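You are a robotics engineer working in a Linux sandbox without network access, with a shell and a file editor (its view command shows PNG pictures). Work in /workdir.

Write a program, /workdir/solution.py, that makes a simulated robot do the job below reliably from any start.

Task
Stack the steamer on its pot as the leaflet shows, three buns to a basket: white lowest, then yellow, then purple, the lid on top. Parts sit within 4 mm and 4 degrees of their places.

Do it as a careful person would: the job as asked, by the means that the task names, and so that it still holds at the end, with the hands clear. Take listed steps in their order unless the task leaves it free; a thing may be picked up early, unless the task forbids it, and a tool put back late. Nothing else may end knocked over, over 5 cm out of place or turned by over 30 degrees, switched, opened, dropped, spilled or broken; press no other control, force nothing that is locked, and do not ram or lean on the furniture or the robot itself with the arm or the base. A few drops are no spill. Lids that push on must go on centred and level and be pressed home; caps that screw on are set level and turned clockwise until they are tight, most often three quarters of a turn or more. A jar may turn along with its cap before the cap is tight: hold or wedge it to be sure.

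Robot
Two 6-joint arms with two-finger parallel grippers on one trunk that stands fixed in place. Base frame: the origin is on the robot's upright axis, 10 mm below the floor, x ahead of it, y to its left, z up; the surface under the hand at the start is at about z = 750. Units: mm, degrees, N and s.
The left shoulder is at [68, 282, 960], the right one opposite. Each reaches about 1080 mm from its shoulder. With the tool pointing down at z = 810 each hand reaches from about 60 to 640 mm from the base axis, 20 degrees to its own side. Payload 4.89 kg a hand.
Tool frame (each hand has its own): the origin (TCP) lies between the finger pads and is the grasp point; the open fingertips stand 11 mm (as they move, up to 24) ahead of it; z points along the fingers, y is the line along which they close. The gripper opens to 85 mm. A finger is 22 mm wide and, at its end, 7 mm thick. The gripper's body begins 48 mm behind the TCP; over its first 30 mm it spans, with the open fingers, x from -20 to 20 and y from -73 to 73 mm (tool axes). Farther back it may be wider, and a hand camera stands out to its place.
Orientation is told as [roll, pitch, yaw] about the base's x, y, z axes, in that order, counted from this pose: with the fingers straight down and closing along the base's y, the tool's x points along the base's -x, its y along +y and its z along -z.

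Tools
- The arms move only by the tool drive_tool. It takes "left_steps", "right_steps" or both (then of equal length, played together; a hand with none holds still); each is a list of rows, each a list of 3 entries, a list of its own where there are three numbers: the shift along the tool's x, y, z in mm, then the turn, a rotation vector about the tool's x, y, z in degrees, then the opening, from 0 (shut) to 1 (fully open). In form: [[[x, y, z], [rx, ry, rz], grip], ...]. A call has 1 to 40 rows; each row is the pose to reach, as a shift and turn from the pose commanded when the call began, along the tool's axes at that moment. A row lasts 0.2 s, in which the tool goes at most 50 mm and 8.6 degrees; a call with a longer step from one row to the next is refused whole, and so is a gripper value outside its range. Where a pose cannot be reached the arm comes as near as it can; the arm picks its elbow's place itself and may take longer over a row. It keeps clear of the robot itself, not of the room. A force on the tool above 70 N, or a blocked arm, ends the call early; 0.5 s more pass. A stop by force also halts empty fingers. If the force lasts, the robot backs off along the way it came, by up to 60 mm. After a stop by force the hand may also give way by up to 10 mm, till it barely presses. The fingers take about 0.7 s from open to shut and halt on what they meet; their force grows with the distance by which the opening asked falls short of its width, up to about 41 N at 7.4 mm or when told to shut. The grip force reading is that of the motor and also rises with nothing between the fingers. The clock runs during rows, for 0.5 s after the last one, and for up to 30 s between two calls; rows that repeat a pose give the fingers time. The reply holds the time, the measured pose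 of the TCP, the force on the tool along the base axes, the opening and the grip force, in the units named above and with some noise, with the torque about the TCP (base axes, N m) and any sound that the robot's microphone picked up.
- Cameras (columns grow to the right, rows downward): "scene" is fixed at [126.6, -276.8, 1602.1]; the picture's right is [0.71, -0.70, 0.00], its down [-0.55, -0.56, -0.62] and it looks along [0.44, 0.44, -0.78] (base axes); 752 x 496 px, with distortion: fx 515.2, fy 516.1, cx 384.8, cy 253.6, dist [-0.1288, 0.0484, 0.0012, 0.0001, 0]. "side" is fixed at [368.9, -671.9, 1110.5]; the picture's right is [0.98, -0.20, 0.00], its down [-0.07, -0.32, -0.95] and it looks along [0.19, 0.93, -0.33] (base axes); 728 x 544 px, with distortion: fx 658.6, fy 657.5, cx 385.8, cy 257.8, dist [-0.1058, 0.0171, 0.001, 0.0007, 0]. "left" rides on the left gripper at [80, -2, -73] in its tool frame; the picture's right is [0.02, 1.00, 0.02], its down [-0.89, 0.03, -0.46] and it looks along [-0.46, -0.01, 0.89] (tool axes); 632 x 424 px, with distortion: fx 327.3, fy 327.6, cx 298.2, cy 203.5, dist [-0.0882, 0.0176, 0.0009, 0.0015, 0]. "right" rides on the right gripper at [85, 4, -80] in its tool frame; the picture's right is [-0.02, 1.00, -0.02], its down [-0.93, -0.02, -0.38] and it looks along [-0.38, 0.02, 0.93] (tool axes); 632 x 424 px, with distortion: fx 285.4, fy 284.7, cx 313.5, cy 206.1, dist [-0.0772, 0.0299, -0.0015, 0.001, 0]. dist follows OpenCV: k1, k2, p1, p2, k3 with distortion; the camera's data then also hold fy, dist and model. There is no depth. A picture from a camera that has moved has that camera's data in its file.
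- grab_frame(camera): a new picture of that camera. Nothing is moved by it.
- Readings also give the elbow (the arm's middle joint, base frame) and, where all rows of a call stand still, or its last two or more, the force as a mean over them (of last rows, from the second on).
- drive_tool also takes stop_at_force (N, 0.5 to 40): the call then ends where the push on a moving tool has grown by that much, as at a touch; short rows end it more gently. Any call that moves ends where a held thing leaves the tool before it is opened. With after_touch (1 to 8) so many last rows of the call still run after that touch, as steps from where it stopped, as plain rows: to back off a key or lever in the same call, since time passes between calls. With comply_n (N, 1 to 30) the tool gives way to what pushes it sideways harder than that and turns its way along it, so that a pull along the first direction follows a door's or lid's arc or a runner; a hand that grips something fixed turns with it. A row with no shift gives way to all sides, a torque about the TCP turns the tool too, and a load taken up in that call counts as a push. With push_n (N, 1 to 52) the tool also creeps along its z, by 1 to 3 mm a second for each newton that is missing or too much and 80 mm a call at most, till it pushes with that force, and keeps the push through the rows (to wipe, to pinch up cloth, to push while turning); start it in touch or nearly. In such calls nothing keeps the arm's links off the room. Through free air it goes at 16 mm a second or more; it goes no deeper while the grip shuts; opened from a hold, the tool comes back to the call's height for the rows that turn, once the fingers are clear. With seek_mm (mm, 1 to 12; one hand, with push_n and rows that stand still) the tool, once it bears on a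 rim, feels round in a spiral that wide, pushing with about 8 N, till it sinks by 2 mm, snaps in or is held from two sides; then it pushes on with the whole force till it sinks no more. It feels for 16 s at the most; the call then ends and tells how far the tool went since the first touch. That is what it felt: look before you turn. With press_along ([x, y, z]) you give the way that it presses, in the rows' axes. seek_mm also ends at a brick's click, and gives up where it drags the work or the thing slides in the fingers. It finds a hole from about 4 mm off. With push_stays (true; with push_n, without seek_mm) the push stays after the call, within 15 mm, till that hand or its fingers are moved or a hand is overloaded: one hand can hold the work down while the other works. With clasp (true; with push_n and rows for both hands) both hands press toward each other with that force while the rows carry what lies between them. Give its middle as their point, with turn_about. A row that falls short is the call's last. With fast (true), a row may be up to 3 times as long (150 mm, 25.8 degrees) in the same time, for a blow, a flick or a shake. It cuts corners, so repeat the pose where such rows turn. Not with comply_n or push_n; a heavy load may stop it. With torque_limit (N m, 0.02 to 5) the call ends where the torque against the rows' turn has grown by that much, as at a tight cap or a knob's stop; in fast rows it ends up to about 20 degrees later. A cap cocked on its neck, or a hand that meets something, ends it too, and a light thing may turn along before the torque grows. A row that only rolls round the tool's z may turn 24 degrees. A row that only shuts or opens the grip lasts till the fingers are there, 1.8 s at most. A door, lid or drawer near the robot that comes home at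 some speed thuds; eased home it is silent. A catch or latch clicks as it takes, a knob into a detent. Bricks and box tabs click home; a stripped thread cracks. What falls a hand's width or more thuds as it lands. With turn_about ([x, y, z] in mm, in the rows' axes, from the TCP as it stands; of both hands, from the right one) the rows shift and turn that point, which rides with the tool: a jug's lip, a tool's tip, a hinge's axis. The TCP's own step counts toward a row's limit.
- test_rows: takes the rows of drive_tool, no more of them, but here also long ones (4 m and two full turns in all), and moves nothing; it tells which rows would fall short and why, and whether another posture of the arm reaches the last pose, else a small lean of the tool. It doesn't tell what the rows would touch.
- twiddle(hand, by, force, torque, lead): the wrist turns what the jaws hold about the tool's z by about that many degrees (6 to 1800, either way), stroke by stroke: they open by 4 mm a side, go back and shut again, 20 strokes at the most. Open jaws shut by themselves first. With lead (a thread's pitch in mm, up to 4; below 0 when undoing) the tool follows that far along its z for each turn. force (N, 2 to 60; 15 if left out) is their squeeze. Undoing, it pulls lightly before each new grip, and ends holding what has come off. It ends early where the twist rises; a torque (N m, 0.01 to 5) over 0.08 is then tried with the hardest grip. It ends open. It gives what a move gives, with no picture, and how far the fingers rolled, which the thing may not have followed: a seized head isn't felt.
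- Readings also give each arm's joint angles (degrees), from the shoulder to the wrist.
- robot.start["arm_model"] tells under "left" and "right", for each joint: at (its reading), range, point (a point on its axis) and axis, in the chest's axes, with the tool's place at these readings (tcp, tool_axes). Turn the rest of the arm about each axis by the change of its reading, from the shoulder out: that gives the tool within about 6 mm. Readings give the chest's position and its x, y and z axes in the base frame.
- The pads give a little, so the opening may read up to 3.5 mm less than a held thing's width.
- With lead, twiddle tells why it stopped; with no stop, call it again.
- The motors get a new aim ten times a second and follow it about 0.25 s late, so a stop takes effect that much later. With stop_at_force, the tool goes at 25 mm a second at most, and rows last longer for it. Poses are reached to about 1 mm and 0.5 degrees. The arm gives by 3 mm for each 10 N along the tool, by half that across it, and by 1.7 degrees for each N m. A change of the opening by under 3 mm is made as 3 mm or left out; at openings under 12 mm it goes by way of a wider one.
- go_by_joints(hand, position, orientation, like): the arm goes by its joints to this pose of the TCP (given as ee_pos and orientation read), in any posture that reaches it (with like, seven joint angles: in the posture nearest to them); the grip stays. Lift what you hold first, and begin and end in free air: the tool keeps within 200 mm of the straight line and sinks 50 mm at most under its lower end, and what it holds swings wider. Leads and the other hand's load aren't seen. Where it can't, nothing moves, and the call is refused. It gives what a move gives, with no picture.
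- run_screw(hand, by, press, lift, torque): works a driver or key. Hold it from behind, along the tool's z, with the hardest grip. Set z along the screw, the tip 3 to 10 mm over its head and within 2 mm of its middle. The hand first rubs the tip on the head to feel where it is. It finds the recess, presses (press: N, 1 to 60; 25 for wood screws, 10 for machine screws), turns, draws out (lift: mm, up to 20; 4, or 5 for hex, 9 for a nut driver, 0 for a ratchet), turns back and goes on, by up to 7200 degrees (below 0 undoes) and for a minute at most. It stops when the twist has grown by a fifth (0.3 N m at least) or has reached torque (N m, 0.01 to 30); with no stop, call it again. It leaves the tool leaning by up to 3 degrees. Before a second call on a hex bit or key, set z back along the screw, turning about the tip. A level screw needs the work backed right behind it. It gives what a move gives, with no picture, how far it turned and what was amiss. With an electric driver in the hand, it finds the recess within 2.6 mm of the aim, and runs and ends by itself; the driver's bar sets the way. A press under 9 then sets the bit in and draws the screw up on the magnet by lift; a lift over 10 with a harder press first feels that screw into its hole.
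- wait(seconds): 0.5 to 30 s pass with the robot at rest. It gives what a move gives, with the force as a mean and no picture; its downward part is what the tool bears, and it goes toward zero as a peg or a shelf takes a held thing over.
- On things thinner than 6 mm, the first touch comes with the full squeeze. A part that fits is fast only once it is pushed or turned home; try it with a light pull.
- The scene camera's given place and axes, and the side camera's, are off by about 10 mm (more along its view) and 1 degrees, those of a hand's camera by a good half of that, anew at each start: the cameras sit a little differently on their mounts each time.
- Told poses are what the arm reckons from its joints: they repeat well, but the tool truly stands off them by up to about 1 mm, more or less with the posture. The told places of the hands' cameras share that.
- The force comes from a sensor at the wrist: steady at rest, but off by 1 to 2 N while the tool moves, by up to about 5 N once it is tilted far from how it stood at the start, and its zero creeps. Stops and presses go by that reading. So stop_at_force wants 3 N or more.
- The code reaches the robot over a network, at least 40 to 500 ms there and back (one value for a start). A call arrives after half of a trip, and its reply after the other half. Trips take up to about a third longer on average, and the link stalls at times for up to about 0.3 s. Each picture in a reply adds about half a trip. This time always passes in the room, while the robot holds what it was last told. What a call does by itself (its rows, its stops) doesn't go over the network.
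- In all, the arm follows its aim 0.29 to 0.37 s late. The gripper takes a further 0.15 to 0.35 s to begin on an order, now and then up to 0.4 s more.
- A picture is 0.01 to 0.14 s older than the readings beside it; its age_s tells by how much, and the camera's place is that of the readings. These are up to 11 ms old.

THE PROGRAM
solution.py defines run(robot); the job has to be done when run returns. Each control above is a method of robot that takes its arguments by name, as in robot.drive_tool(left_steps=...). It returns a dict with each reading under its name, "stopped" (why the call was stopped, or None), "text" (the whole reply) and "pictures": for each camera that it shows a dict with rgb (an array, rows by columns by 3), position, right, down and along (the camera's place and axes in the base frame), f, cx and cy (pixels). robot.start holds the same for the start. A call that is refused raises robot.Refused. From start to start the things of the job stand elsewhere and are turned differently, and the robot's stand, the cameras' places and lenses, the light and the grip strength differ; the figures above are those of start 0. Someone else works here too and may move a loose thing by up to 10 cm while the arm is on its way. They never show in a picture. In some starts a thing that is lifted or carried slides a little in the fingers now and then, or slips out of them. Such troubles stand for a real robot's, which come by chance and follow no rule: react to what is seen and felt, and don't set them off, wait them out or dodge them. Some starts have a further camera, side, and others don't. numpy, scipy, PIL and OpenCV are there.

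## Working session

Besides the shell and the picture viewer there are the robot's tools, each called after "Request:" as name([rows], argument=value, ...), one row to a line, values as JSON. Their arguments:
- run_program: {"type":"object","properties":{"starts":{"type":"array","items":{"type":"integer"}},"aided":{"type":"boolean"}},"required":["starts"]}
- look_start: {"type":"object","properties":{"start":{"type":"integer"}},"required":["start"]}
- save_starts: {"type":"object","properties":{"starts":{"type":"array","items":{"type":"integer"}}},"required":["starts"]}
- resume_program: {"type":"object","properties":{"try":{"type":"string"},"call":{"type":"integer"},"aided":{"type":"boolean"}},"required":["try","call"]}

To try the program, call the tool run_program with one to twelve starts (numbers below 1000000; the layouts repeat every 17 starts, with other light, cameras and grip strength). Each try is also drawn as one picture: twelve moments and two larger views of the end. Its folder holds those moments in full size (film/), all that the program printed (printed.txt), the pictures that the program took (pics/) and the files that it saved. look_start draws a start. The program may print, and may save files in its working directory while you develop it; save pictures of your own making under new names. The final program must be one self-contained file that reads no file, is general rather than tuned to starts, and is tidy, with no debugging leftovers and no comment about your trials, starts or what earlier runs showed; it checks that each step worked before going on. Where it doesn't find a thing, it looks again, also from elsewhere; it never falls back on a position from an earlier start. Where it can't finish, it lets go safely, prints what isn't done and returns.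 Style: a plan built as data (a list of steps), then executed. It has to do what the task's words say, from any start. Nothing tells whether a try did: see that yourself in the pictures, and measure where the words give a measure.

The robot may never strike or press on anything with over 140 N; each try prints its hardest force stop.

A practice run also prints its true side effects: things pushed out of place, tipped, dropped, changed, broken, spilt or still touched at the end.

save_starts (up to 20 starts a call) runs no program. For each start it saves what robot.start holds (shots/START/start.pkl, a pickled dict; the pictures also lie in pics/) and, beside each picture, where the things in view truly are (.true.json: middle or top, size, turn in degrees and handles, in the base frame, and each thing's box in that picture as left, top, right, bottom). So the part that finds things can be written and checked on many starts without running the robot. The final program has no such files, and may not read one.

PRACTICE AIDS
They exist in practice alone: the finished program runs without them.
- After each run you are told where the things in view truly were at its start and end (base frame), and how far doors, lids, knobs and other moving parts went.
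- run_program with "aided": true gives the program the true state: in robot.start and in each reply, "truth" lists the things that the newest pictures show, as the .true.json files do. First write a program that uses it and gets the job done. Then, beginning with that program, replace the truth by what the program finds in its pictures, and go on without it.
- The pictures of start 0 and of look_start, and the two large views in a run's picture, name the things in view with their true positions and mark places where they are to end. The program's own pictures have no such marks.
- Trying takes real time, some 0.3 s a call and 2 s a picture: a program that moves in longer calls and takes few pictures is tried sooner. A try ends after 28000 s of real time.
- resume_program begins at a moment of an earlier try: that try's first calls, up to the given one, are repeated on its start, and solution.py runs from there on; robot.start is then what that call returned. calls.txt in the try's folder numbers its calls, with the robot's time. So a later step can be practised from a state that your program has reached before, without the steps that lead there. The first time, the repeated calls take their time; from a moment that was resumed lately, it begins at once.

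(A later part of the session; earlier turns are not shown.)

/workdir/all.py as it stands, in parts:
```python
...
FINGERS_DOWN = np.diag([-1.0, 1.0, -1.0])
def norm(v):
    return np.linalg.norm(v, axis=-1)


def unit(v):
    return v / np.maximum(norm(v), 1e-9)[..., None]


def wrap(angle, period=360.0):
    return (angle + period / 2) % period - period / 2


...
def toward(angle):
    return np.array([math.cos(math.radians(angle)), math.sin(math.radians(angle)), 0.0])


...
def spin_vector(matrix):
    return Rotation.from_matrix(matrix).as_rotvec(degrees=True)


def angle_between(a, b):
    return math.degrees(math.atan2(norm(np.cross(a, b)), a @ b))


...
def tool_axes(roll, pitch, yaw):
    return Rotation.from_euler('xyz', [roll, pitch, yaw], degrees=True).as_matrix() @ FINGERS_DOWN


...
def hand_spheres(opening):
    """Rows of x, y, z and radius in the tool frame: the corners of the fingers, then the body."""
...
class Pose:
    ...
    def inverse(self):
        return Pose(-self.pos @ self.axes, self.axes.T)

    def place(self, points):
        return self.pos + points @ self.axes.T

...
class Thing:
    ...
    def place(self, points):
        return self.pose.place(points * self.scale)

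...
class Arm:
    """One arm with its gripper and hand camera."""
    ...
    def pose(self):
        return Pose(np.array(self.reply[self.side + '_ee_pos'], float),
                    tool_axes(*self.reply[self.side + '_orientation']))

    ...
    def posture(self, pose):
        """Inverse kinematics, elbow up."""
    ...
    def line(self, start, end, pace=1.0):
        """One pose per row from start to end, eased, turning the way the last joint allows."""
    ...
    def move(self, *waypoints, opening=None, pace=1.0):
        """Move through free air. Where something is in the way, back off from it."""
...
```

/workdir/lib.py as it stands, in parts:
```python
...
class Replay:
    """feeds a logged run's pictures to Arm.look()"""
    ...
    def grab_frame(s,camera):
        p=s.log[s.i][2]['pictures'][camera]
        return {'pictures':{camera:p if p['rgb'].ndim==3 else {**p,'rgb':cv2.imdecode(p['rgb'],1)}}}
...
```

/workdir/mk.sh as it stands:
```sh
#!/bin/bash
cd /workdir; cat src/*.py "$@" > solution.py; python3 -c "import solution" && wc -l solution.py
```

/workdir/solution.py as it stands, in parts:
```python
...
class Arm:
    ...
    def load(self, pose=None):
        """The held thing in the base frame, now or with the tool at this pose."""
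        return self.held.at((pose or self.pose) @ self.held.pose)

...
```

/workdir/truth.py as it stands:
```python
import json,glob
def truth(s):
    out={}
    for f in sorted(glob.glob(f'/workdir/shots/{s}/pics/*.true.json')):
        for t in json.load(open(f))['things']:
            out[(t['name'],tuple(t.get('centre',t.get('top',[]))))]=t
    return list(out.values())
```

```bash
cd /workdir && grep -E 'PRINT|choose|examined' runs/031_start406/trace.txt | cut -c1-170 | sed -n '9,26p'; cat > t60.py <<'EOF'
from lib import *
R=Replay(sys.argv[1]); h=sys.argv[2]; a=R.arms[h]
print(R.start['arm_model'][h]['range'])
for c in range(int(sys.argv[3]),int(sys.argv[4])):
    n,kw,r=R.log[c-1]
    if n=='grab_frame': continue
    a.reply=r; p=a.posture(a.pose)
    print(c,n[:5],[k[:5]+str(len(v)) for k,v in kw.items() if 'steps' in k],np.array(r[h+'_ee_pos']).round(),np.array(r[h+'_orientation']).round(),np.array(r[h+'_joint angles']).round(),'model',round(p.bearing),round(p.twist),round(p.slack))
EOF
python3 t60.py 031_start406 right 374 400
```

```text
223 476s choose [1059.  354.  792.] left 27 [  0. -33. -20.] [ -0. -33.  31.]
244 522s choose [616. -43. 762.] right 29 [ -0. -10.  30.] [ -0. -10.  31.]
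264 566s choose [ 646. -241.  761.] left 27 [  0.  20. 120.] [ -0.  20. -29.]
284 618s choose [ 722. -120.  762.] left 48 [   0.   30. -135.] [-0. 30. 91.]
292 642s PRINT purple bun in basket 3: the left hand was stopped: stopped in row 13 (left hand): the held thing left the tool; the commanded pose is now the measured one
335 725s examined purple [ 713. -170.  770.] 0.98 | err [-1.2 -0.9  0.2] tilt 157.0/160
335 725s choose [ 713. -170.  770.] right 150 [  0. -15.  90.] [-0. 30. 15.]
354 778s examined purple [ 693. -136.  770.] 0.99 | err [-0.4 -0.7  0.5] tilt 158.0/160
354 778s choose [ 693. -136.  770.] right 164 [   0.  -15. -135.] [ -0.  45. -75.]
374 840s examined purple [ 723. -116.  770.] 0.96 | err [-0.4 -0.3 -0.5] tilt 116.0/115
374 840s choose [ 723. -116.  770.] right 107 [  0. -15. -60.] [  0.  60. 135.]
389 888s PRINT purple bun in basket 3: the right hand was stopped: stopped in row 7 (right hand): the arm was blocked (arm near the robot's body); the commanded pose is n
394 896s PRINT purple bun in basket 3: the right hand fell short
396 899s PRINT purple bun in basket 3: the right hand fell short
398 902s PRINT purple bun in basket 3: the right hand fell short
400 905s PRINT purple bun in basket 3: the right hand fell short
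402 907s PRINT purple bun in basket 3: the right hand fell short
404 910s PRINT purple bun in basket 3: the right hand fell short
[[-170.0, 170.0], [-95.0, 112.0], [0.0, 0.0], [2.0, 164.0], [-66.0, 273.0], [-170.0, 170.0], [-175.0, 175.0]]
375 drive ['right24'] [ 720. -112.  858.] [  0. -15. -60.] [ 19.  40.   0.  80. 123. 105.  79.] model 19 -79 190
377 drive ['right4'] [ 722. -114.  823.] [  0. -15. -60.] [ 19.  43.   0.  81. 127. 105.  79.] model 19 -79 196
378 drive ['right10'] [ 721. -113.  784.] [ -0. -15. -60.] [ 19.  46.   0.  82. 131. 105.  78.] model 19 -79 201
379 drive ['right3'] [ 721. -113.  784.] [ -0. -15. -60.] [ 19.  46.   0.  82. 131. 105.  78.] model 19 -79 201
380 drive ['right7'] [ 721. -113.  859.] [ -0. -15. -60.] [ 19.  40.   0.  80. 123. 105.  78.] model 19 -78 190
381 drive ['left_6'] [ 721. -113.  859.] [ -0. -15. -60.] [ 19.  40.   0.  80. 123. 105.  78.] model 19 -78 190
382 drive ['right40'] [ 714. -110.  985.] [-0. 40. 83.] [ 25.  49.   0.  44.  70. 123. -51.] model 25 51 60
383 drive ['right18'] [ 711. -110.  835.] [  0.  60. 136.] [  31.   51.    0.   90.  165.  147. -117.] model 31 117 240
384 drive ['right10'] [ 711. -110.  791.] [ -0.  60. 135.] [  31.   56.    0.   89.  168.  147. -116.] model 31 116 235
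385 drive ['right24'] [ 712. -110.  778.] [ -0.  60. 135.] [  31.   58.    0.   89.  169.  147. -116.] model 31 116 233
386 drive ['right3'] [ 712. -110.  778.] [ -0.  60. 135.] [  31.   58.    0.   89.  169.  147. -116.] model 31 116 233
387 drive ['right7'] [ 711. -110.  853.] [ -0.  60. 135.] [  31.   50.    0.   90.  162.  147. -116.] model 31 116 241
388 drive ['right33'] [ 712. -110.  980.] [ -0.  60. 135.] [  31.   38.    0.   89.  149.  147. -116.] model 31 116 233
389 drive ['right6'] [ 712. -109.  906.] [ -0.  60. 135.] [  31.   44.    0.   90.  157.  147. -116.] model 31 116 241
390 drive ['right3'] [ 711. -109.  906.] [ -0.  60. 135.] [  31.   44.    0.   90.  157.  147. -116.] model 31 116 241
391 drive ['right6'] [ 711. -109.  986.] [ -0.  60. 135.] [  31.   37.    0.   88.  148.  147. -116.] model 31 116 231
392 drive ['left_3'] [ 711. -109.  986.] [ -0.  60. 135.] [  31.   37.    0.   88.  149.  147. -116.] model 31 116 231
393 drive ['left_3'] [ 711. -109.  986.] [ -0.  60. 135.] [  31.   37.    0.   88.  149.  147. -116.] model 31 116 231
394 drive ['right25'] [ 711. -109. 1015.] [ -0.  60. 135.] [  31.   35.    0.   87.  145.  147. -116.] model 31 116 225
395 drive ['right3'] [ 711. -109. 1015.] [ -0.  60. 135.] [  31.   35.    0.   87.  145.  147. -116.] model 31 116 225
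396 drive ['right5'] [ 711. -109. 1016.] [ -0.  60. 135.] [  31.   35.    0.   87.  145.  147. -116.] model 31 116 225
397 drive ['right3'] [ 711. -109. 1016.] [ -0.  60. 135.] [  31.   35.    0.   87.  145.  147. -116.] model 31 116 225
398 drive ['right5'] [ 711. -109. 1016.] [ -0.  60. 135.] [  31.   35.    0.   87.  145.  147. -116.] model 31 116 225
399 drive ['right3'] [ 711. -109. 1016.] [ -0.  60. 135.] [  31.   35.    0.   87.  145.  147. -116.] model 31 116 225
```

```bash
cd /workdir && cat > dev_self.py <<'EOF'

import pickle
def run(robot):
    rng=np.random.default_rng(1); out=[]
    arms={h:Arm(robot,h) for h in('left','right')}
    for h,a in arms.items():
        o=arms['left' if h=='right' else 'right']
        o.move(Pose(np.array([450,520*o.outward,1080.]),FINGERS_DOWN)); a.move(Pose(np.array([620,120*a.outward,1080.]),FINGERS_DOWN))
        n=0
        while n<260:
            p=Pose(np.array([rng.uniform(450,950),rng.uniform(-100,400)*a.outward,rng.uniform(770,1130)]),tool_axes(0,rng.choice([-1,1])*rng.uniform(20,70),rng.uniform(-180,180)))
            if not a.posture(p).possible: continue
            n+=1; poses=a.line(a.pose,p)[:40]; back=a.pose.inverse()
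            rows=[[(back@q).pos.tolist(),spin_vector((back@q).axes).tolist(),1.0] for q in poses]
            try: r=robot.test_rows(**{h+'_steps':rows}); r.pop('pictures',None)
            except Exception as e: r={'text':'REFUSED '+str(e)}
            out.append((h,[(q.pos,q.axes) for q in poses],r))
    pickle.dump(out,open('self.pkl','wb'))
EOF
./mk.sh dev_self.py
```

```text
1641 solution.py
```

Request:
run_program(starts=[406], aided=true)

```text
start 406: the program ran to its end; ended at 156 s after 524 calls; force stops 0; side effects: none; picture: runs/032_start406/film.png
truly, at the start (base frame, mm): steamer pot middle [762.0, 76.0, 782.0], turned -119.0 degrees; bamboo steamer basket middle [902.0, 419.0, 781.0], turned 1.0 degrees; frozen white bun middle [632.0, -124.0, 766.0], turned 1.0 degrees; frozen white bun middle [700.0, -63.0, 766.0], turned 108.0 degrees; frozen white bun middle [751.0, -215.0, 766.0], turned 64.0 degrees; bamboo steamer basket middle [1060.0, 354.0, 781.0], turned 10.0 degrees; frozen yellow bun middle [567.0, -59.0, 766.0], turned 3.0 degrees; frozen yellow bun middle [773.0, -68.0, 766.0], turned 60.0 degrees; frozen yellow bun middle [703.0, -255.0, 766.0], turned -148.0 degrees; bamboo steamer basket middle [984.0, 190.0, 781.0], turned -149.0 degrees; frozen purple bun middle [722.0, -120.0, 766.0], turned 100.0 degrees; frozen purple bun middle [616.0, -43.0, 766.0], turned -28.0 degrees; frozen purple bun middle [646.0, -241.0, 766.0], turned 113.0 degrees; bamboo steamer lid middle [821.0, 262.0, 779.0], turned -113.0 degrees; tea towel middle [585.0, -381.0, 766.0], its own corners [[603.0, -302.0, 742.0], [527.0, -342.0, 753.0], [599.0, -457.0, 764.0], [556.0, -426.0, 810.0]], 15% lying open; green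 bun board middle [661.0, -136.0, 746.0], turned -121.0 degrees
truly, at the end (base frame, mm): steamer pot middle [762.0, 76.0, 782.0], turned -119.0 degrees; bamboo steamer basket middle [902.0, 419.0, 781.0], turned 1.0 degrees; frozen white bun middle [632.0, -124.0, 766.0], turned 1.0 degrees; frozen white bun middle [700.0, -63.0, 766.0], turned 108.0 degrees; frozen white bun middle [751.0, -215.0, 766.0], turned 64.0 degrees; bamboo steamer basket middle [1060.0, 354.0, 781.0], turned 10.0 degrees; frozen yellow bun middle [567.0, -59.0, 766.0], turned 3.0 degrees; frozen yellow bun middle [773.0, -68.0, 766.0], turned 60.0 degrees; frozen yellow bun middle [703.0, -255.0, 766.0], turned -148.0 degrees; bamboo steamer basket middle [984.0, 190.0, 781.0], turned -149.0 degrees; frozen purple bun middle [722.0, -120.0, 766.0], turned 100.0 degrees; frozen purple bun middle [616.0, -43.0, 766.0], turned -28.0 degrees; frozen purple bun middle [646.0, -241.0, 766.0], turned 113.0 degrees; bamboo steamer lid middle [821.0, 262.0, 779.0], turned -113.0 degrees; green bun board middle [661.0, -136.0, 746.0], turned -121.0 degrees; tea towel middle [585.0, -381.0, 766.0], its own corners [[603.0, -302.0, 742.0], [527.0, -342.0, 753.0], [599.0, -457.0, 764.0], [556.0, -426.0, 810.0]], 15% lying open
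```

```bash
cd /workdir && cp final_v1.py solution.py; python3 - <<'EOF'
import pickle,collections,re
o=pickle.load(open('runs/032_start406/self.pkl','rb'))
print(o[0][2])
C=collections.Counter(re.sub(r'[-\d.]+','#',r['text'])[:130] for h,p,r in o)
for k,v in C.most_common(12): print(v,k)
print([r for h,p,r in o if 'body' in r['text']][0])
EOF
```

```text
{'stopped': None, 'text': 'every row is in reach', 'every row is in reach': '', 'truth': [{'name': 'steamer pot', 'centre': [762.0, 76.0, 782.0], 'size': [169.0, 231.0, 81.0], 'yaw': -119.0, 'tilt': 0, 'foot_top_z': [741.0, 822.0]}, {'name': 'bamboo steamer basket', 'centre': [902.0, 419.0, 781.0], 'size': [165.0, 165.0, 62.0], 'yaw': 1.0, 'tilt': 0, 'foot_top_z': [750.0, 812.0]}, {'name': 'frozen white bun', 'centre': [632.0, -124.0, 766.0], 'size': [44.0, 44.0, 33.0], 'yaw': 1.0, 'tilt': 0, 'foot_top_z': [750.0, 783.0]}, {'name': 'frozen white bun', 'centre': [700.0, -63.0, 766.0], 'size': [44.0, 44.0, 33.0], 'yaw': 108.0, 'tilt': 0, 'foot_top_z': [750.0, 783.0]}, {'name': 'frozen white bun', 'centre': [751.0, -215.0, 766.0], 'size': [44.0, 44.0, 33.0], 'yaw': 64.0, 'tilt': 0, 'foot_top_z': [750.0, 783.0]}, {'name': 'bamboo steamer basket', 'centre': [1060.0, 354.0, 781.0], 'size': [165.0, 165.0, 62.0], 'yaw': 10.0, 'tilt': 0, 'foot_top_z': [750.0, 812.0]}, {'name': 'frozen yellow bun', 'centre': [567.0, -59.0, 766.0], 'size': [44.0, 44.0, 33.0], 'yaw': 3.0, 'tilt': 0, 'foot_top_z': [750.0, 783.0]}, {'name': 'frozen yellow bun', 'centre': [773.0, -68.0, 766.0], 'size': [44.0, 44.0, 33.0], 'yaw': 60.0, 'tilt': 0, 'foot_top_z': [750.0, 783.0]}, {'name': 'frozen yellow bun', 'centre': [703.0, -255.0, 766.0], 'size': [44.0, 44.0, 33.0], 'yaw': -148.0, 'tilt': 0, 'foot_top_z': [750.0, 783.0]}, {'name': 'bamboo steamer basket',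 'centre': [984.0, 190.0, 781.0], 'size': [165.0, 165.0, 62.0], 'yaw': -149.0, 'tilt': 0, 'foot_top_z': [750.0, 812.0]}, {'name': 'frozen purple bun', 'centre': [722.0, -120.0, 766.0], 'size': [44.0, 44.0, 33.0], 'yaw': 100.0, 'tilt': 0, 'foot_top_z': [750.0, 783.0]}, {'name': 'frozen purple bun', 'centre': [616.0, -43.0, 766.0], 'size': [44.0, 44.0, 33.0], 'yaw': -28.0, 'tilt': 0, 'foot_top_z': [750.0, 783.0]}, {'name': 'frozen purple bun', 'centre': [646.0, -241.0, 766.0], 'size': [44.0, 44.0, 33.0], 'yaw': 113.0, 'tilt': 0, 'foot_top_z': [750.0, 783.0]}, {'name': 'bamboo steamer lid', 'centre': [821.0, 262.0, 779.0], 'size': [165.0, 165.0, 58.0], 'yaw': -113.0, 'tilt': 0, 'foot_top_z': [750.0, 808.0]}, {'name': 'tea towel', 'centre': [585.0, -381.0, 766.0], 'corners': [[568.0, -271.0, 761.0], [530.0, -470.0, 764.0], [653.0, -421.0, 759.0], [619.0, -284.0, 769.0]], 'top_z': 810.0, 'own_corners': [[603.0, -302.0, 742.0], [527.0, -342.0, 753.0], [599.0, -457.0, 764.0], [556.0, -426.0, 810.0]], 'lies_open': 0.15}, {'name': 'green bun board', 'centre': [661.0, -136.0, 746.0], 'size': [246.0, 246.0, 9.0], 'yaw': -121.0, 'tilt': 0, 'foot_top_z': [741.0, 750.0]}]}
501 every row is in reach
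4 left hand would fall short: row # (row #: the arm would meet the robot's body; short by # mm and # degrees; no clear posture reach
3 right hand would fall short: row #, # (row #: joint # at its end (# is at the shoulder); short by # mm and # degrees; another post
3 right hand would fall short: row #, # (row #: the arm would meet the robot's body; short by # mm and # degrees; no clear posture r
2 left hand would fall short: row #, # (row #: the arm would meet the robot's body; short by # mm and # degrees; no clear posture re
2 right hand would fall short: row #, #, # (row #: the arm would meet the robot's body; short by # mm and # degrees; no clear postur
1 left hand would fall short: row #, #, # (row #: the arm would meet the robot's body; short by # mm and # degrees; no clear posture
1 left hand would fall short: row #, # (row #: joint # at its end (# is at the shoulder); short by # mm and # degrees; another postu
1 right hand would fall short: row #, #, # (row #: joint # at its end (# is at the shoulder); short by # mm and # degrees; another p
1 right hand would fall short: row # (row #: the arm would meet the robot's body; short by # mm and # degrees; no clear posture reac
1 right hand would fall short: row # (row #: joint # at its end (# is at the shoulder); short by # mm and # degrees; another posture
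{'stopped': None, 'text': "left hand would fall short: row 18 (row 18: the arm would meet the robot's body; short by 8.0 mm and 3.0 degrees; no clear posture reaches the last pose from here; it does with the tool turned by [3.0, 7.0, 13.0] degrees about the base axes)", 'left hand would fall short': "row 18 (row 18: the arm would meet the robot's body; short by 8.0 mm and 3.0 degrees; no clear posture reaches the last pose from here; it does with the tool turned by [3.0, 7.0, 13.0] degrees about the base axes)", 'truth': [{'name': 'steamer pot', 'centre': [762.0, 76.0, 782.0], 'size': [169.0, 231.0, 81.0], 'yaw': -119.0, 'tilt': 0, 'foot_top_z': [741.0, 822.0]}, {'name': 'bamboo steamer basket', 'centre': [902.0, 419.0, 781.0], 'size': [165.0, 165.0, 62.0], 'yaw': 1.0, 'tilt': 0, 'foot_top_z': [750.0, 812.0]}, {'name': 'frozen white bun', 'centre': [632.0, -124.0, 766.0], 'size': [44.0, 44.0, 33.0], 'yaw': 1.0, 'tilt': 0, 'foot_top_z': [750.0, 783.0]}, {'name': 'frozen white bun', 'centre': [700.0, -63.0, 766.0], 'size': [44.0, 44.0, 33.0], 'yaw': 108.0, 'tilt': 0, 'foot_top_z': [750.0, 783.0]}, {'name': 'frozen white bun', 'centre': [751.0, -215.0, 766.0], 'size': [44.0, 44.0, 33.0], 'yaw': 64.0, 'tilt': 0, 'foot_top_z': [750.0, 783.0]}, {'name': 'bamboo steamer basket', 'centre': [1060.0, 354.0, 781.0], 'size': [165.0, 165.0, 62.0], 'yaw': 10.0, 'tilt': 0, 'foot_top_z': [750.0, 812.0]}, {'name': 'frozen yellow bun', 'centre': [567.0, -59.0, 766.0], 'size': [44.0, 44.0, 33.0], 'yaw': 3.0, 'tilt': 0, 'foot_top_z': [750.0, 783.0]}, {'name': 'frozen yellow bun', 'centre': [773.0, -68.0, 766.0], 'size': [44.0, 44.0, 33.0], 'yaw': 60.0, 'tilt': 0, 'foot_top_z': [750.0, 783.0]}, {'name': 'frozen yellow bun', 'centre': [703.0, -255.0, 766.0], 'size': [44.0, 44.0, 33.0], 'yaw':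 -148.0, 'tilt': 0, 'foot_top_z': [750.0, 783.0]}, {'name': 'bamboo steamer basket', 'centre': [984.0, 190.0, 781.0], 'size': [165.0, 165.0, 62.0], 'yaw': -149.0, 'tilt': 0, 'foot_top_z': [750.0, 812.0]}, {'name': 'frozen purple bun', 'centre': [722.0, -120.0, 766.0], 'size': [44.0, 44.0, 33.0], 'yaw': 100.0, 'tilt': 0, 'foot_top_z': [750.0, 783.0]}, {'name': 'frozen purple bun', 'centre': [616.0, -43.0, 766.0], 'size': [44.0, 44.0, 33.0], 'yaw': -28.0, 'tilt': 0, 'foot_top_z': [750.0, 783.0]}, {'name': 'frozen purple bun', 'centre': [646.0, -241.0, 766.0], 'size': [44.0, 44.0, 33.0], 'yaw': 113.0, 'tilt': 0, 'foot_top_z': [750.0, 783.0]}, {'name': 'bamboo steamer lid', 'centre': [821.0, 262.0, 779.0], 'size': [165.0, 165.0, 58.0], 'yaw': -113.0, 'tilt': 0, 'foot_top_z': [750.0, 808.0]}, {'name': 'tea towel', 'centre': [585.0, -381.0, 766.0], 'corners': [[568.0, -271.0, 761.0], [530.0, -470.0, 764.0], [653.0, -421.0, 759.0], [619.0, -284.0, 769.0]], 'top_z': 810.0, 'own_corners': [[603.0, -302.0, 742.0], [527.0, -342.0, 753.0], [599.0, -457.0, 764.0], [556.0, -426.0, 810.0]], 'lies_open': 0.15}, {'name': 'green bun board', 'centre': [661.0, -136.0, 746.0], 'size': [246.0, 246.0, 9.0], 'yaw': -121.0, 'tilt': 0, 'foot_top_z': [741.0, 750.0]}]}
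```

```bash
cd /workdir && cat > t61.py <<'EOF'
from lib import *
import re
R=Replay('031_start406'); o=pickle.load(open('runs/032_start406/self.pkl','rb'))
def feat(a,p):
    P=a.posture(p); e,f,s,t=P.joints; ahead,across=toward(P.bearing),toward(P.bearing+90)
    j5=angle_between(p.axis,s-f); fore=unit(f-e); link=unit(t-s)
    bend=wrap(math.degrees(math.atan2(link[2],link@ahead)-math.atan2(fore[2],fore@ahead)))
    cam=p.place(a.mount.pos-12*a.mount.axis); L=np.linspace(e,f,40)
    return np.array([j5,bend+90,P.twist,norm(L-cam).min(),cdist(L,p.place(hand_spheres(85.)[:,:3])).min(),math.degrees(math.asin((e-a.base)[2]/a.upper))])
print('406',feat(R.arms['right'],Pose(np.array([711,-109,1016.]),tool_axes(0,60,135))),feat(R.arms['right'],Pose(np.array([711,-109,780.]),tool_axes(0,60,135))))
ok=[]
for h,ps,r in o:
    a=R.arms[h]; t=r['text']
    if 'every' in t: ok+= [feat(a,Pose(*ps[-1]))]
    else:
        k=int(re.search(r'row (\d+)',t).group(1))-1
        print(h,re.search(r': ([^:;]*);',t).group(1)[:30],feat(a,Pose(*ps[k-1])).round(),feat(a,Pose(*ps[k])).round(),ps[k][0].round())
ok=np.array(ok); print(ok.min(0),ok.max(0)); print(ok[np.argsort(-ok[:,0])[:16]].round())
# joints in real runs
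J=[]
for d in sorted(glob.glob('runs/02[4-9]*')+glob.glob('runs/031*')):
    if not os.path.exists(d+'/log.pkl'): continue
    s,log=pickle.load(open(d+'/log.pkl','rb'))
    j=np.array([r[h+'_joint angles'] for n,kw,r in log if 'left_joint angles' in r for h in('left','right')]); print(d[5:],j.min(0).round(),j.max(0).round())
EOF
python3 t61.py
```

```text
406 [147.19 144.96 116.42 146.15  93.64  54.98] [147.19 169.02 116.42 146.15  93.64  32.59]
left the arm would meet the robot's [148. 134. -94. 120.  99.  39.] [ 150.  144. -101.  129.   94.   37.] [792. 294. 839.]
left the arm would meet the robot's [146. 154. -89. 115. 106.  55.] [ 149.  176. -103.  132.   94.   49.] [558. 310. 801.]
left the arm would meet the robot's [146. 139.  78. 178. 100.  64.] [149. 135.  84. 176.  96.  63.] [514.  11. 972.]
left the arm would meet the robot's [152. 104. -77.  98. 101.  71.] [157. 126. -93. 119.  84.  72.] [ 628.  365. 1063.]
left the arm would meet the robot's [140. 157.  54. 164. 105.  43.] [147. 155.  57. 153.  93.  37.] [867. 363. 912.]
left the arm would meet the robot's [144. 143.  58. 161.  98.  44.] [148. 142.  59. 155.  92.  42.] [ 843.  171. 1000.]
left the arm would meet the robot's [150. 137. -98. 125.  95.  68.] [ 150.  146. -104.  133.   91.   67.] [456.   2. 986.]
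left joint 6 at its end (1 is at th [ 104.  138. -150.  233.  165.   69.] [ 101.  142. -158.  245.  167.   69.] [ 618.   -4. 1012.]
right joint 6 at its end (1 is at th [132. 207. 151. 197. 122.  59.] [126. 219. 160. 209. 135.  57.] [476. -21. 925.]
right joint 6 at its end (1 is at th [102. 112. 142. 225. 167.  73.] [101. 115. 150. 236. 168.  74.] [ 526.   75. 1119.]
right the arm would meet the robot's [151. 115.  70.  84. 106.  43.] [156. 133.  82. 102.  90.  41.] [ 708. -273.  825.]
right the arm would meet the robot's [154. 108.  84. 103.  93.  32.] [158. 129. 100. 125.  80.  31.] [747.  34. 912.]
right the arm would meet the robot's [140. 142. -55. 167. 105.  50.] [147. 140. -58. 157.  93.  45.] [ 868. -326. 1040.]
right the arm would meet the robot's [146. 154. -63. 163.  95.  81.] [151. 153. -66. 159.  88.  80.] [ 477. -128. 1039.]
right joint 6 at its end (1 is at th [ 80.  95. 157. 272. 182.  38.] [ 81.  93. 161. 273. 181.  37.] [613.  13. 774.]
right the arm would meet the robot's [140. 147. -59. 173. 106.  89.] [148. 147. -65. 163.  93.  88.] [ 517. -277. 1073.]
right joint 6 at its end (1 is at th [122. 165. 149. 206. 140.  70.] [117. 173. 158. 220. 152.  71.] [ 600.    4. 1064.]
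right joint 6 at its end (1 is at th [ 74.  55. 154. 277. 186.  48.] [ 76.  49. 160. 279. 184.  44.] [ 511.   84. 1059.]
right the arm would meet the robot's [142. 181. -52. 160. 102.  70.] [150. 187. -55. 147.  88.  64.] [ 513. -210.  933.]
[  20.39   30.66 -167.17   62.69   92.18   10.57] [151.05 267.95 167.7  336.21 209.16  89.79]
[[151.  87. 101. 187. 102.  20.]
 [150. 119. 107. 192. 107.  62.]
 [150.  97.  94. 184. 101.  56.]
 [149. 119.  83. 101. 104.  52.]
 [149. 118. -87. 112. 101.  89.]
 [149. 117. 105. 193. 109.  57.]
 [148.  84.  76.  93. 109.  39.]
 [148.  75. -85. 109. 105.  23.]
 [148. 173. -63. 161.  92.  60.]
 [146. 173. -45. 143.  95.  61.]
 [146.  73. -33.  63. 107.  39.]
 [145. 200. -57. 159.  96.  44.]
 [145. 107. -83. 186. 104.  44.]
 [145. 121. -82. 107. 113.  43.]
 [144. 186. -39. 139.  99.  33.]
 [144. 161. 131. 165.  99.  33.]]
024_start300 [-42. -12.   0.  25.  56.  57. -96.] [ 48.  68.   0. 133. 168. 120. 114.]
024_start301 [ -23.   -4.    0.   18.   52.   57. -111.] [ 46.  64.   0. 108. 166. 117. 114.]
024_start302 [ -17.   -1.    0.   12.   58.   58. -134.] [ 39.  60.   0. 111. 161. 112. 168.]
024_start303 [ -24.    5.    0.   13.   52.   57. -149.] [ 39.  70.   0. 112. 150. 120. 155.]
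024_start304 [ -17.    5.    0.   12.   51.   57. -157.] [ 41.  68.   0. 110. 156. 118. 159.]
024_start305 [ -12.    7.    0.   27.   57.   58. -108.] [ 38.  60.   0. 110. 150. 111. 149.]
024_start306 [ -24.   -2.    0.   26.   39.   59. -136.] [ 43.  58.   0. 135. 168. 112. 136.]
024_start307 [ -17.    6.    0.   11.   53.   58. -104.] [ 39.  64.   0. 114. 151. 111. 160.]
024_start308 [-17.   9.   0.  16.  56.  48. -78.] [ 41.  78.   0. 109. 159. 111. 154.]
024_start309 [ -35.   -7.    0.   11.   54.   57. -122.] [ 47.  72.   0. 121. 143. 111. 167.]
024_start310 [ -17.    7.    0.   10.   51.   61. -158.] [ 41.  82.   0. 111. 183. 118. 113.]
024_start311 [ -22.    5.    0.    9.   50.   57. -152.] [ 46.  68.   0. 132. 146. 112. 156.]
027_start306 [ -24.   -2.    0.   26.   46.   59. -129.] [ 43.  58.   0. 135. 169. 112. 156.]
027_start311 [ -22.    5.    0.   13.   50.   57. -110.] [ 44.  68.   0. 131. 153. 112. 112.]
027_start312 [ -17.    5.    0.   21.   53.   60. -119.] [ 39.  64.   0. 115. 155. 112. 113.]
027_start313 [ -17.    1.    0.   17.   51.   59. -116.] [ 39.  66.   0. 114. 136. 111. 141.]
027_start314 [ -15.    3.    0.   23.   57.   58. -125.] [ 37.  60.   0. 118. 159. 111. 115.]
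027_start315 [ -23.    7.    0.   20.   57.   57. -131.] [ 40.  68.   0. 109. 162. 111. 127.]
027_start316 [ -25.    3.    0.   22.   48.   59. -158.] [ 41.  61.   0. 138. 153. 112. 153.]
027_start327 [ -17.    8.    0.   10.   51.   59. -157.] [ 42.  82.   0. 106. 175. 120. 112.]
028_start205 [ -17.    6.    0.    7.   51.   30. -149.] [ 51.  71.   0. 132. 177. 119. 160.]
028_start320 [ -24.    6.    0.    9.   51.   39. -158.] [ 40.  76.   0. 120. 191. 120. 155.]
028_start325 [ -17.    1.    0.    9.   46.   45. -138.] [ 43.  78.   0. 138. 175. 146. 164.]
029_start205 [ -17.    6.    0.    9.   49.   49. -156.] [ 48.  76.   0. 126. 199. 137. 160.]
031_start402 [-42.  -3.   0.  27.  56.  57. -96.] [ 49.  66.   0. 133. 168. 113. 113.]
031_start406 [ -17.    4.    0.   11.   53.   47. -156.] [ 41.  72.   0. 113. 169. 147. 159.]
```

```bash
cd /workdir && python3 - <<'EOF'
import json,glob,numpy as np
L=[l.split() for l in open('runs/030_start402/calls.txt')]
L=[l for l in L if l[0].isdigit()]
P=sorted(glob.glob('runs/030_start402/pics/*.json'))
P=[p for p in P if not p.split('/')[-1].startswith('000')]
G=[l for l in L if l[-1]=='grab_frame']
print(len(P),len(G))
for l,p in zip(G,P):
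    if 170<int(l[0])<345:
        j=json.load(open(p)); print(l[0],l[1],p.split('/')[-1][:-5],np.round(j['position']),np.round(j['along'],2))
EOF
```

```text
136 136
175 335.8 208_right [ 488.  233. 1046.] [ 0.61  0.31 -0.73]
177 338.2 210_right [ 560.  197. 1068.] [ 0.24  0.48 -0.84]
180 349.6 214_left [621.  15. 937.] [ 0.01 -0.07 -1.  ]
186 363.0 220_left [ 530.  302. 1054.] [ 0.04 -0.06 -1.  ]
194 378.1 229_left [ 572.  342. 1091.] [ 0.19 -0.24 -0.95]
196 380.5 231_left [ 572.  266. 1094.] [ 0.19  0.14 -0.97]
198 387.4 234_left [583.  34. 938.] [-0.04 -0.06 -1.  ]
211 415.5 248_right [ 513.   16. 1175.] [ 0.06 -0.01 -1.  ]
213 417.3 250_right [ 514. -103. 1175.] [ 0.05 -0.01 -1.  ]
215 419.2 252_right [ 513. -214. 1175.] [ 0.06 -0.13 -0.99]
217 421.6 254_right [ 546. -223. 1126.] [ 0.62 -0.01 -0.79]
219 423.5 256_right [ 546. -103. 1127.] [ 0.61 -0.01 -0.79]
221 425.3 258_right [ 546.   16. 1127.] [ 0.62 -0.01 -0.79]
223 428.2 260_left [ 562.  348. 1172.] [-0.04  0.3  -0.95]
225 430.0 262_left [ 565.  242. 1176.] [-0.06  0.11 -0.99]
228 434.6 266_left [ 564.  136. 1178.] [-0.06 -0.05 -1.  ]
230 437.3 268_left [ 629.  146. 1125.] [ 0.61 -0.06 -0.79]
232 439.1 270_left [ 633.  255. 1133.] [ 0.54  0.08 -0.84]
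234 440.9 272_left [ 638.  360. 1136.] [ 0.46  0.27 -0.85]
236 455.6 274_left [ 572.  341. 1090.] [ 0.19 -0.24 -0.95]
238 458.1 277_left [ 573.  266. 1095.] [ 0.18  0.14 -0.97]
241 466.9 280_right [367. 357. 932.] [ 0.6  -0.33 -0.73]
243 469.9 282_right [395. 222. 888.] [ 0.64  0.24 -0.73]
245 474.3 284_right [635.  83. 974.] [-0.35  0.59 -0.73]
247 479.0 286_right [527. 269. 942.] [-0.02  0.01 -1.  ]
251 494.5 291_left [ 530.  301. 1056.] [ 0.04 -0.06 -1.  ]
258 510.5 298_left [ 644.  222. 1055.] [ 0.02  0.06 -1.  ]
266 528.0 307_left [ 570.  343. 1090.] [ 0.2  -0.24 -0.95]
268 530.4 309_left [ 573.  265. 1094.] [ 0.18  0.14 -0.97]
270 538.4 311_left [ 644.  343. 1062.] [ 0.03  0.14 -0.99]
277 554.2 319_left [ 550.  299. 1061.] [-0.13 -0.03 -0.99]
285 569.5 327_left [ 572.  343. 1090.] [ 0.19 -0.24 -0.95]
287 571.9 329_left [ 573.  266. 1094.] [ 0.19  0.14 -0.97]
294 586.4 337_right [ 550.  -25. 1176.] [ 0.06 -0.01 -1.  ]
296 588.3 339_right [ 551. -145. 1176.] [ 0.05 -0.02 -1.  ]
298 590.1 341_right [ 550. -255. 1175.] [ 0.06 -0.14 -0.99]
300 592.5 343_right [ 584. -265. 1127.] [ 0.62 -0.   -0.79]
302 594.4 345_right [ 584. -144. 1126.] [ 0.62 -0.02 -0.79]
304 596.2 347_right [ 583.  -25. 1127.] [ 0.62 -0.01 -0.79]
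307 604.6 350_left [ 599.  308. 1173.] [-0.04  0.29 -0.96]
309 606.4 352_left [ 601.  201. 1176.] [-0.06  0.11 -0.99]
311 608.4 354_left [ 602.   94. 1178.] [-0.06 -0.05 -1.  ]
313 611.0 357_left [ 666.  104. 1125.] [ 0.61 -0.05 -0.79]
315 612.8 359_left [ 671.  214. 1133.] [ 0.53  0.08 -0.84]
317 614.7 361_left [ 676.  319. 1136.] [ 0.46  0.27 -0.85]
319 629.7 363_left [ 572.  342. 1090.] [ 0.2  -0.24 -0.95]
321 632.1 365_left [ 574.  265. 1094.] [ 0.18  0.14 -0.97]
323 640.2 367_left [494. 245. 930.] [ 0.39  0.47 -0.79]
336 676.3 381_right [455. 204. 887.] [ 0.3  -0.62 -0.73]
338 680.2 384_right [403.   2. 887.] [ 0.56  0.39 -0.73]
340 684.0 386_right [612. -14. 887.] [-0.49  0.48 -0.73]
342 686.7 388_right [650.  95. 886.] [-0.68 -0.07 -0.73]
344 693.4 390_right [429.  10. 874.] [ 0.53  0.43 -0.73]
```

View /workdir/runs/030_start402/film.png

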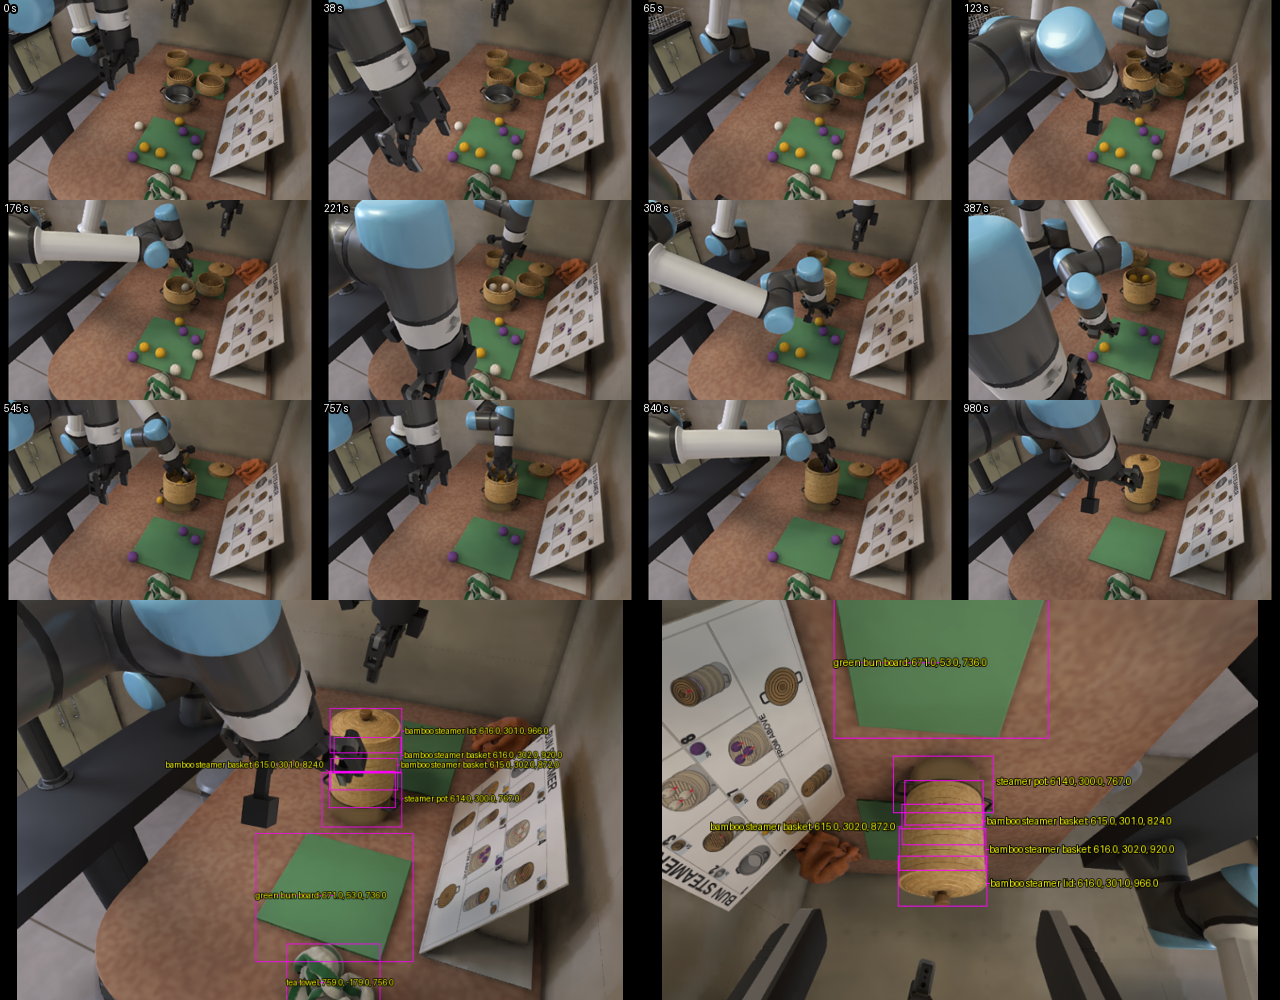

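```bash
cd /workdir && sed -n '287,294p;321,337p' runs/030_start402/calls.txt | tr '\n' ';'; cat > solution.py <<'EOF'
def run(robot):
    s=robot.start
    print([l for l in s['text'].split('\n') if not l.startswith(('right_','chest'))])
    r=robot.grab_frame(camera='scene')
    print([(t['name'][-10:],t['centre'],t['yaw'],t['tilt']) for t in r['truth'] if 'pot' in t['name'] or 'yellow' in t['name']])
EOF
```

```text
287 571.9 s grab_frame;288 578.2 s drive_tool;289 579.5 s drive_tool;290 580.8 s drive_tool;291 582.5 s drive_tool;292 584.2 s drive_tool;293 586.4 s drive_tool;294 586.4 s grab_frame;321 632.1 s grab_frame;322 640.2 s drive_tool;323 640.2 s grab_frame;324 641.8 s drive_tool;325 644.8 s drive_tool;326 646.1 s drive_tool;327 647.8 s drive_tool;328 649.9 s drive_tool;329 657.5 s drive_tool;330 660.4 s drive_tool;331 663.8 s drive_tool;332 665.5 s drive_tool;333 667.6 s drive_tool;334 672.1 s drive_tool;335 676.3 s drive_tool;336 676.3 s grab_frame;337 680.1 s drive_tool;
```

Request:
resume_program(try="030_start402", call=288, aided=true)

```text
start 402: the program ran to its end; ended at 578 s after 1 calls; force stops 0; side effects: none; picture: runs/033_start402/film.png
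truly, at the start (base frame, mm): steamer pot middle [611.0, 294.0, 767.0], turned -96.0 degrees; bamboo steamer basket middle [550.0, 458.0, 767.0], turned 118.0 degrees; frozen white bun middle [516.0, 81.0, 746.0], turned -137.0 degrees; frozen white bun middle [741.0, -49.0, 755.0], turned -75.0 degrees; frozen white bun middle [790.0, 45.0, 755.0], turned -4.0 degrees; bamboo steamer basket middle [450.0, 660.0, 766.0], turned 105.0 degrees; frozen yellow bun middle [663.0, -7.0, 755.0], turned 167.0 degrees; frozen yellow bun middle [664.0, 171.0, 755.0], turned -157.0 degrees; frozen yellow bun middle [596.0, -11.0, 755.0], turned 51.0 degrees; bamboo steamer basket middle [712.0, 479.0, 767.0], turned 136.0 degrees; frozen purple bun middle [578.0, -67.0, 755.0], turned 28.0 degrees; frozen purple bun middle [701.0, 127.0, 755.0], turned 168.0 degrees; frozen purple bun middle [761.0, 106.0, 755.0], turned 128.0 degrees; bamboo steamer lid middle [727.0, 662.0, 765.0], turned -104.0 degrees; green bun board middle [671.0, 53.0, 736.0], turned -86.0 degrees; green basket board middle [630.0, 578.0, 735.0], turned -87.0 degrees
truly, at the end (base frame, mm): steamer pot middle [611.0, 294.0, 767.0], turned -96.0 degrees; bamboo steamer basket middle [611.0, 295.0, 824.0], turned 84.0 degrees; frozen white bun middle [630.0, 322.0, 824.0], turned -112.0 degrees; frozen white bun middle [624.0, 265.0, 824.0], turned 7.0 degrees; frozen white bun middle [578.0, 298.0, 824.0], turned -40.0 degrees; bamboo steamer basket middle [450.0, 660.0, 766.0], turned 105.0 degrees; frozen yellow bun middle [624.0, 264.0, 872.0], turned -49.0 degrees; frozen yellow bun middle [577.0, 298.0, 872.0], turned -74.0 degrees; frozen yellow bun middle [523.0, 271.0, 746.0], turned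 80.0 degrees; bamboo steamer basket middle [610.0, 295.0, 872.0], turned 85.0 degrees; frozen purple bun middle [578.0, -67.0, 755.0], turned 28.0 degrees; frozen purple bun middle [701.0, 127.0, 755.0], turned 168.0 degrees; frozen purple bun middle [761.0, 106.0, 755.0], turned 128.0 degrees; bamboo steamer lid middle [727.0, 662.0, 765.0], turned -104.0 degrees; green bun board middle [671.0, 53.0, 736.0], turned -86.0 degrees; tea towel middle [759.0, -179.0, 756.0], its own corners [[724.0, -107.0, 732.0], [690.0, -185.0, 743.0], [819.0, -229.0, 754.0], [766.0, -233.0, 800.0]], 15% lying open
['time_s: 578.2', 'left_ee_pos: [518.7, 261.0, 1007.8]', 'left_orientation: [0.2, 57.6, -128.3]', 'left_force: [0.1, -1.3, 1.3]', 'left_torque: [0.05, 0.16, 0.13]', 'left_opening: 53.2', 'left_finger_force: 0.0', 'left_joint angles: [26.9, 8.6, 0.0, 125.6, 151.8, 145.8, -110.9]', 'left_elbow: [113.2, 385.0, 1380.0]', "left hand out of reach, approached as far as the arm can: row 20 (row 20: the arm would meet the robot's body; short by 4.0 mm and 4.0 degrees)", "left joints allow a turn about the tool's z of: [60.0, -280.0]"]
[('teamer pot', [611.0, 294.0, 767.0], -96.0, 0), ('yellow bun', [624.0, 264.0, 872.0], -49.0, 0), ('yellow bun', [577.0, 298.0, 872.0], -74.0, 0), ('yellow bun', [523.0, 271.0, 746.0], 80.0, 0)]
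```

Request:
resume_program(try="030_start402", call=326, aided=true)

```text
start 402: the program ran to its end; ended at 646 s after 1 calls; force stops 0; side effects: the hand isn't clear of bs pot; picture: runs/034_start402/film.png
truly, at the start (base frame, mm): steamer pot middle [611.0, 294.0, 767.0], turned -96.0 degrees; bamboo steamer basket middle [550.0, 458.0, 767.0], turned 118.0 degrees; frozen white bun middle [516.0, 81.0, 746.0], turned -137.0 degrees; frozen white bun middle [741.0, -49.0, 755.0], turned -75.0 degrees; frozen white bun middle [790.0, 45.0, 755.0], turned -4.0 degrees; bamboo steamer basket middle [450.0, 660.0, 766.0], turned 105.0 degrees; frozen yellow bun middle [663.0, -7.0, 755.0], turned 167.0 degrees; frozen yellow bun middle [664.0, 171.0, 755.0], turned -157.0 degrees; frozen yellow bun middle [596.0, -11.0, 755.0], turned 51.0 degrees; bamboo steamer basket middle [712.0, 479.0, 767.0], turned 136.0 degrees; frozen purple bun middle [578.0, -67.0, 755.0], turned 28.0 degrees; frozen purple bun middle [701.0, 127.0, 755.0], turned 168.0 degrees; frozen purple bun middle [761.0, 106.0, 755.0], turned 128.0 degrees; bamboo steamer lid middle [727.0, 662.0, 765.0], turned -104.0 degrees; green bun board middle [671.0, 53.0, 736.0], turned -86.0 degrees; green basket board middle [630.0, 578.0, 735.0], turned -87.0 degrees
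truly, at the end (base frame, mm): steamer pot middle [612.0, 295.0, 767.0], turned -96.0 degrees; bamboo steamer basket middle [613.0, 296.0, 824.0], turned 84.0 degrees; frozen white bun middle [632.0, 323.0, 824.0], turned -113.0 degrees; frozen white bun middle [625.0, 266.0, 824.0], turned 7.0 degrees; bamboo steamer basket middle [450.0, 660.0, 766.0], turned 105.0 degrees; frozen yellow bun middle [626.0, 265.0, 872.0], turned -50.0 degrees; frozen yellow bun middle [579.0, 300.0, 872.0], turned -74.0 degrees; frozen yellow bun middle [523.0, 271.0, 746.0], turned 80.0 degrees; bamboo steamer basket middle [614.0, 297.0, 872.0], turned 84.0 degrees; frozen purple bun middle [578.0, -67.0, 755.0], turned 28.0 degrees; frozen purple bun middle [701.0, 127.0, 755.0], turned 168.0 degrees; frozen purple bun middle [761.0, 106.0, 755.0], turned 128.0 degrees; bamboo steamer lid middle [727.0, 662.0, 765.0], turned -104.0 degrees; green bun board middle [671.0, 53.0, 736.0], turned -86.0 degrees; tea towel middle [759.0, -179.0, 756.0], its own corners [[724.0, -107.0, 732.0], [690.0, -185.0, 743.0], [819.0, -229.0, 754.0], [766.0, -233.0, 800.0]], 15% lying open; green basket board middle [630.0, 578.0, 735.0], turned -87.0 degrees
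['time_s: 646.1', 'left_ee_pos: [511.6, 259.4, 753.4]', 'left_orientation: [-0.1, 60.2, -135.2]', 'left_force: [-0.4, -1.8, 1.5]', 'left_torque: [0.09, 0.16, 0.16]', 'left_opening: 53.2', 'left_finger_force: 0.0', 'left_joint angles: [27.5, 52.5, 0.0, 129.6, 209.9, 145.8, -122.6]', 'left_elbow: [356.2, 258.0, 1219.0]', "left joints allow a turn about the tool's z of: [50.0, -290.0]"]
[('teamer pot', [612.0, 295.0, 767.0], -96.0, 0), ('yellow bun', [626.0, 265.0, 872.0], -50.0, 0), ('yellow bun', [579.0, 300.0, 872.0], -74.0, 0), ('yellow bun', [523.0, 271.0, 746.0], 80.0, 0)]
```

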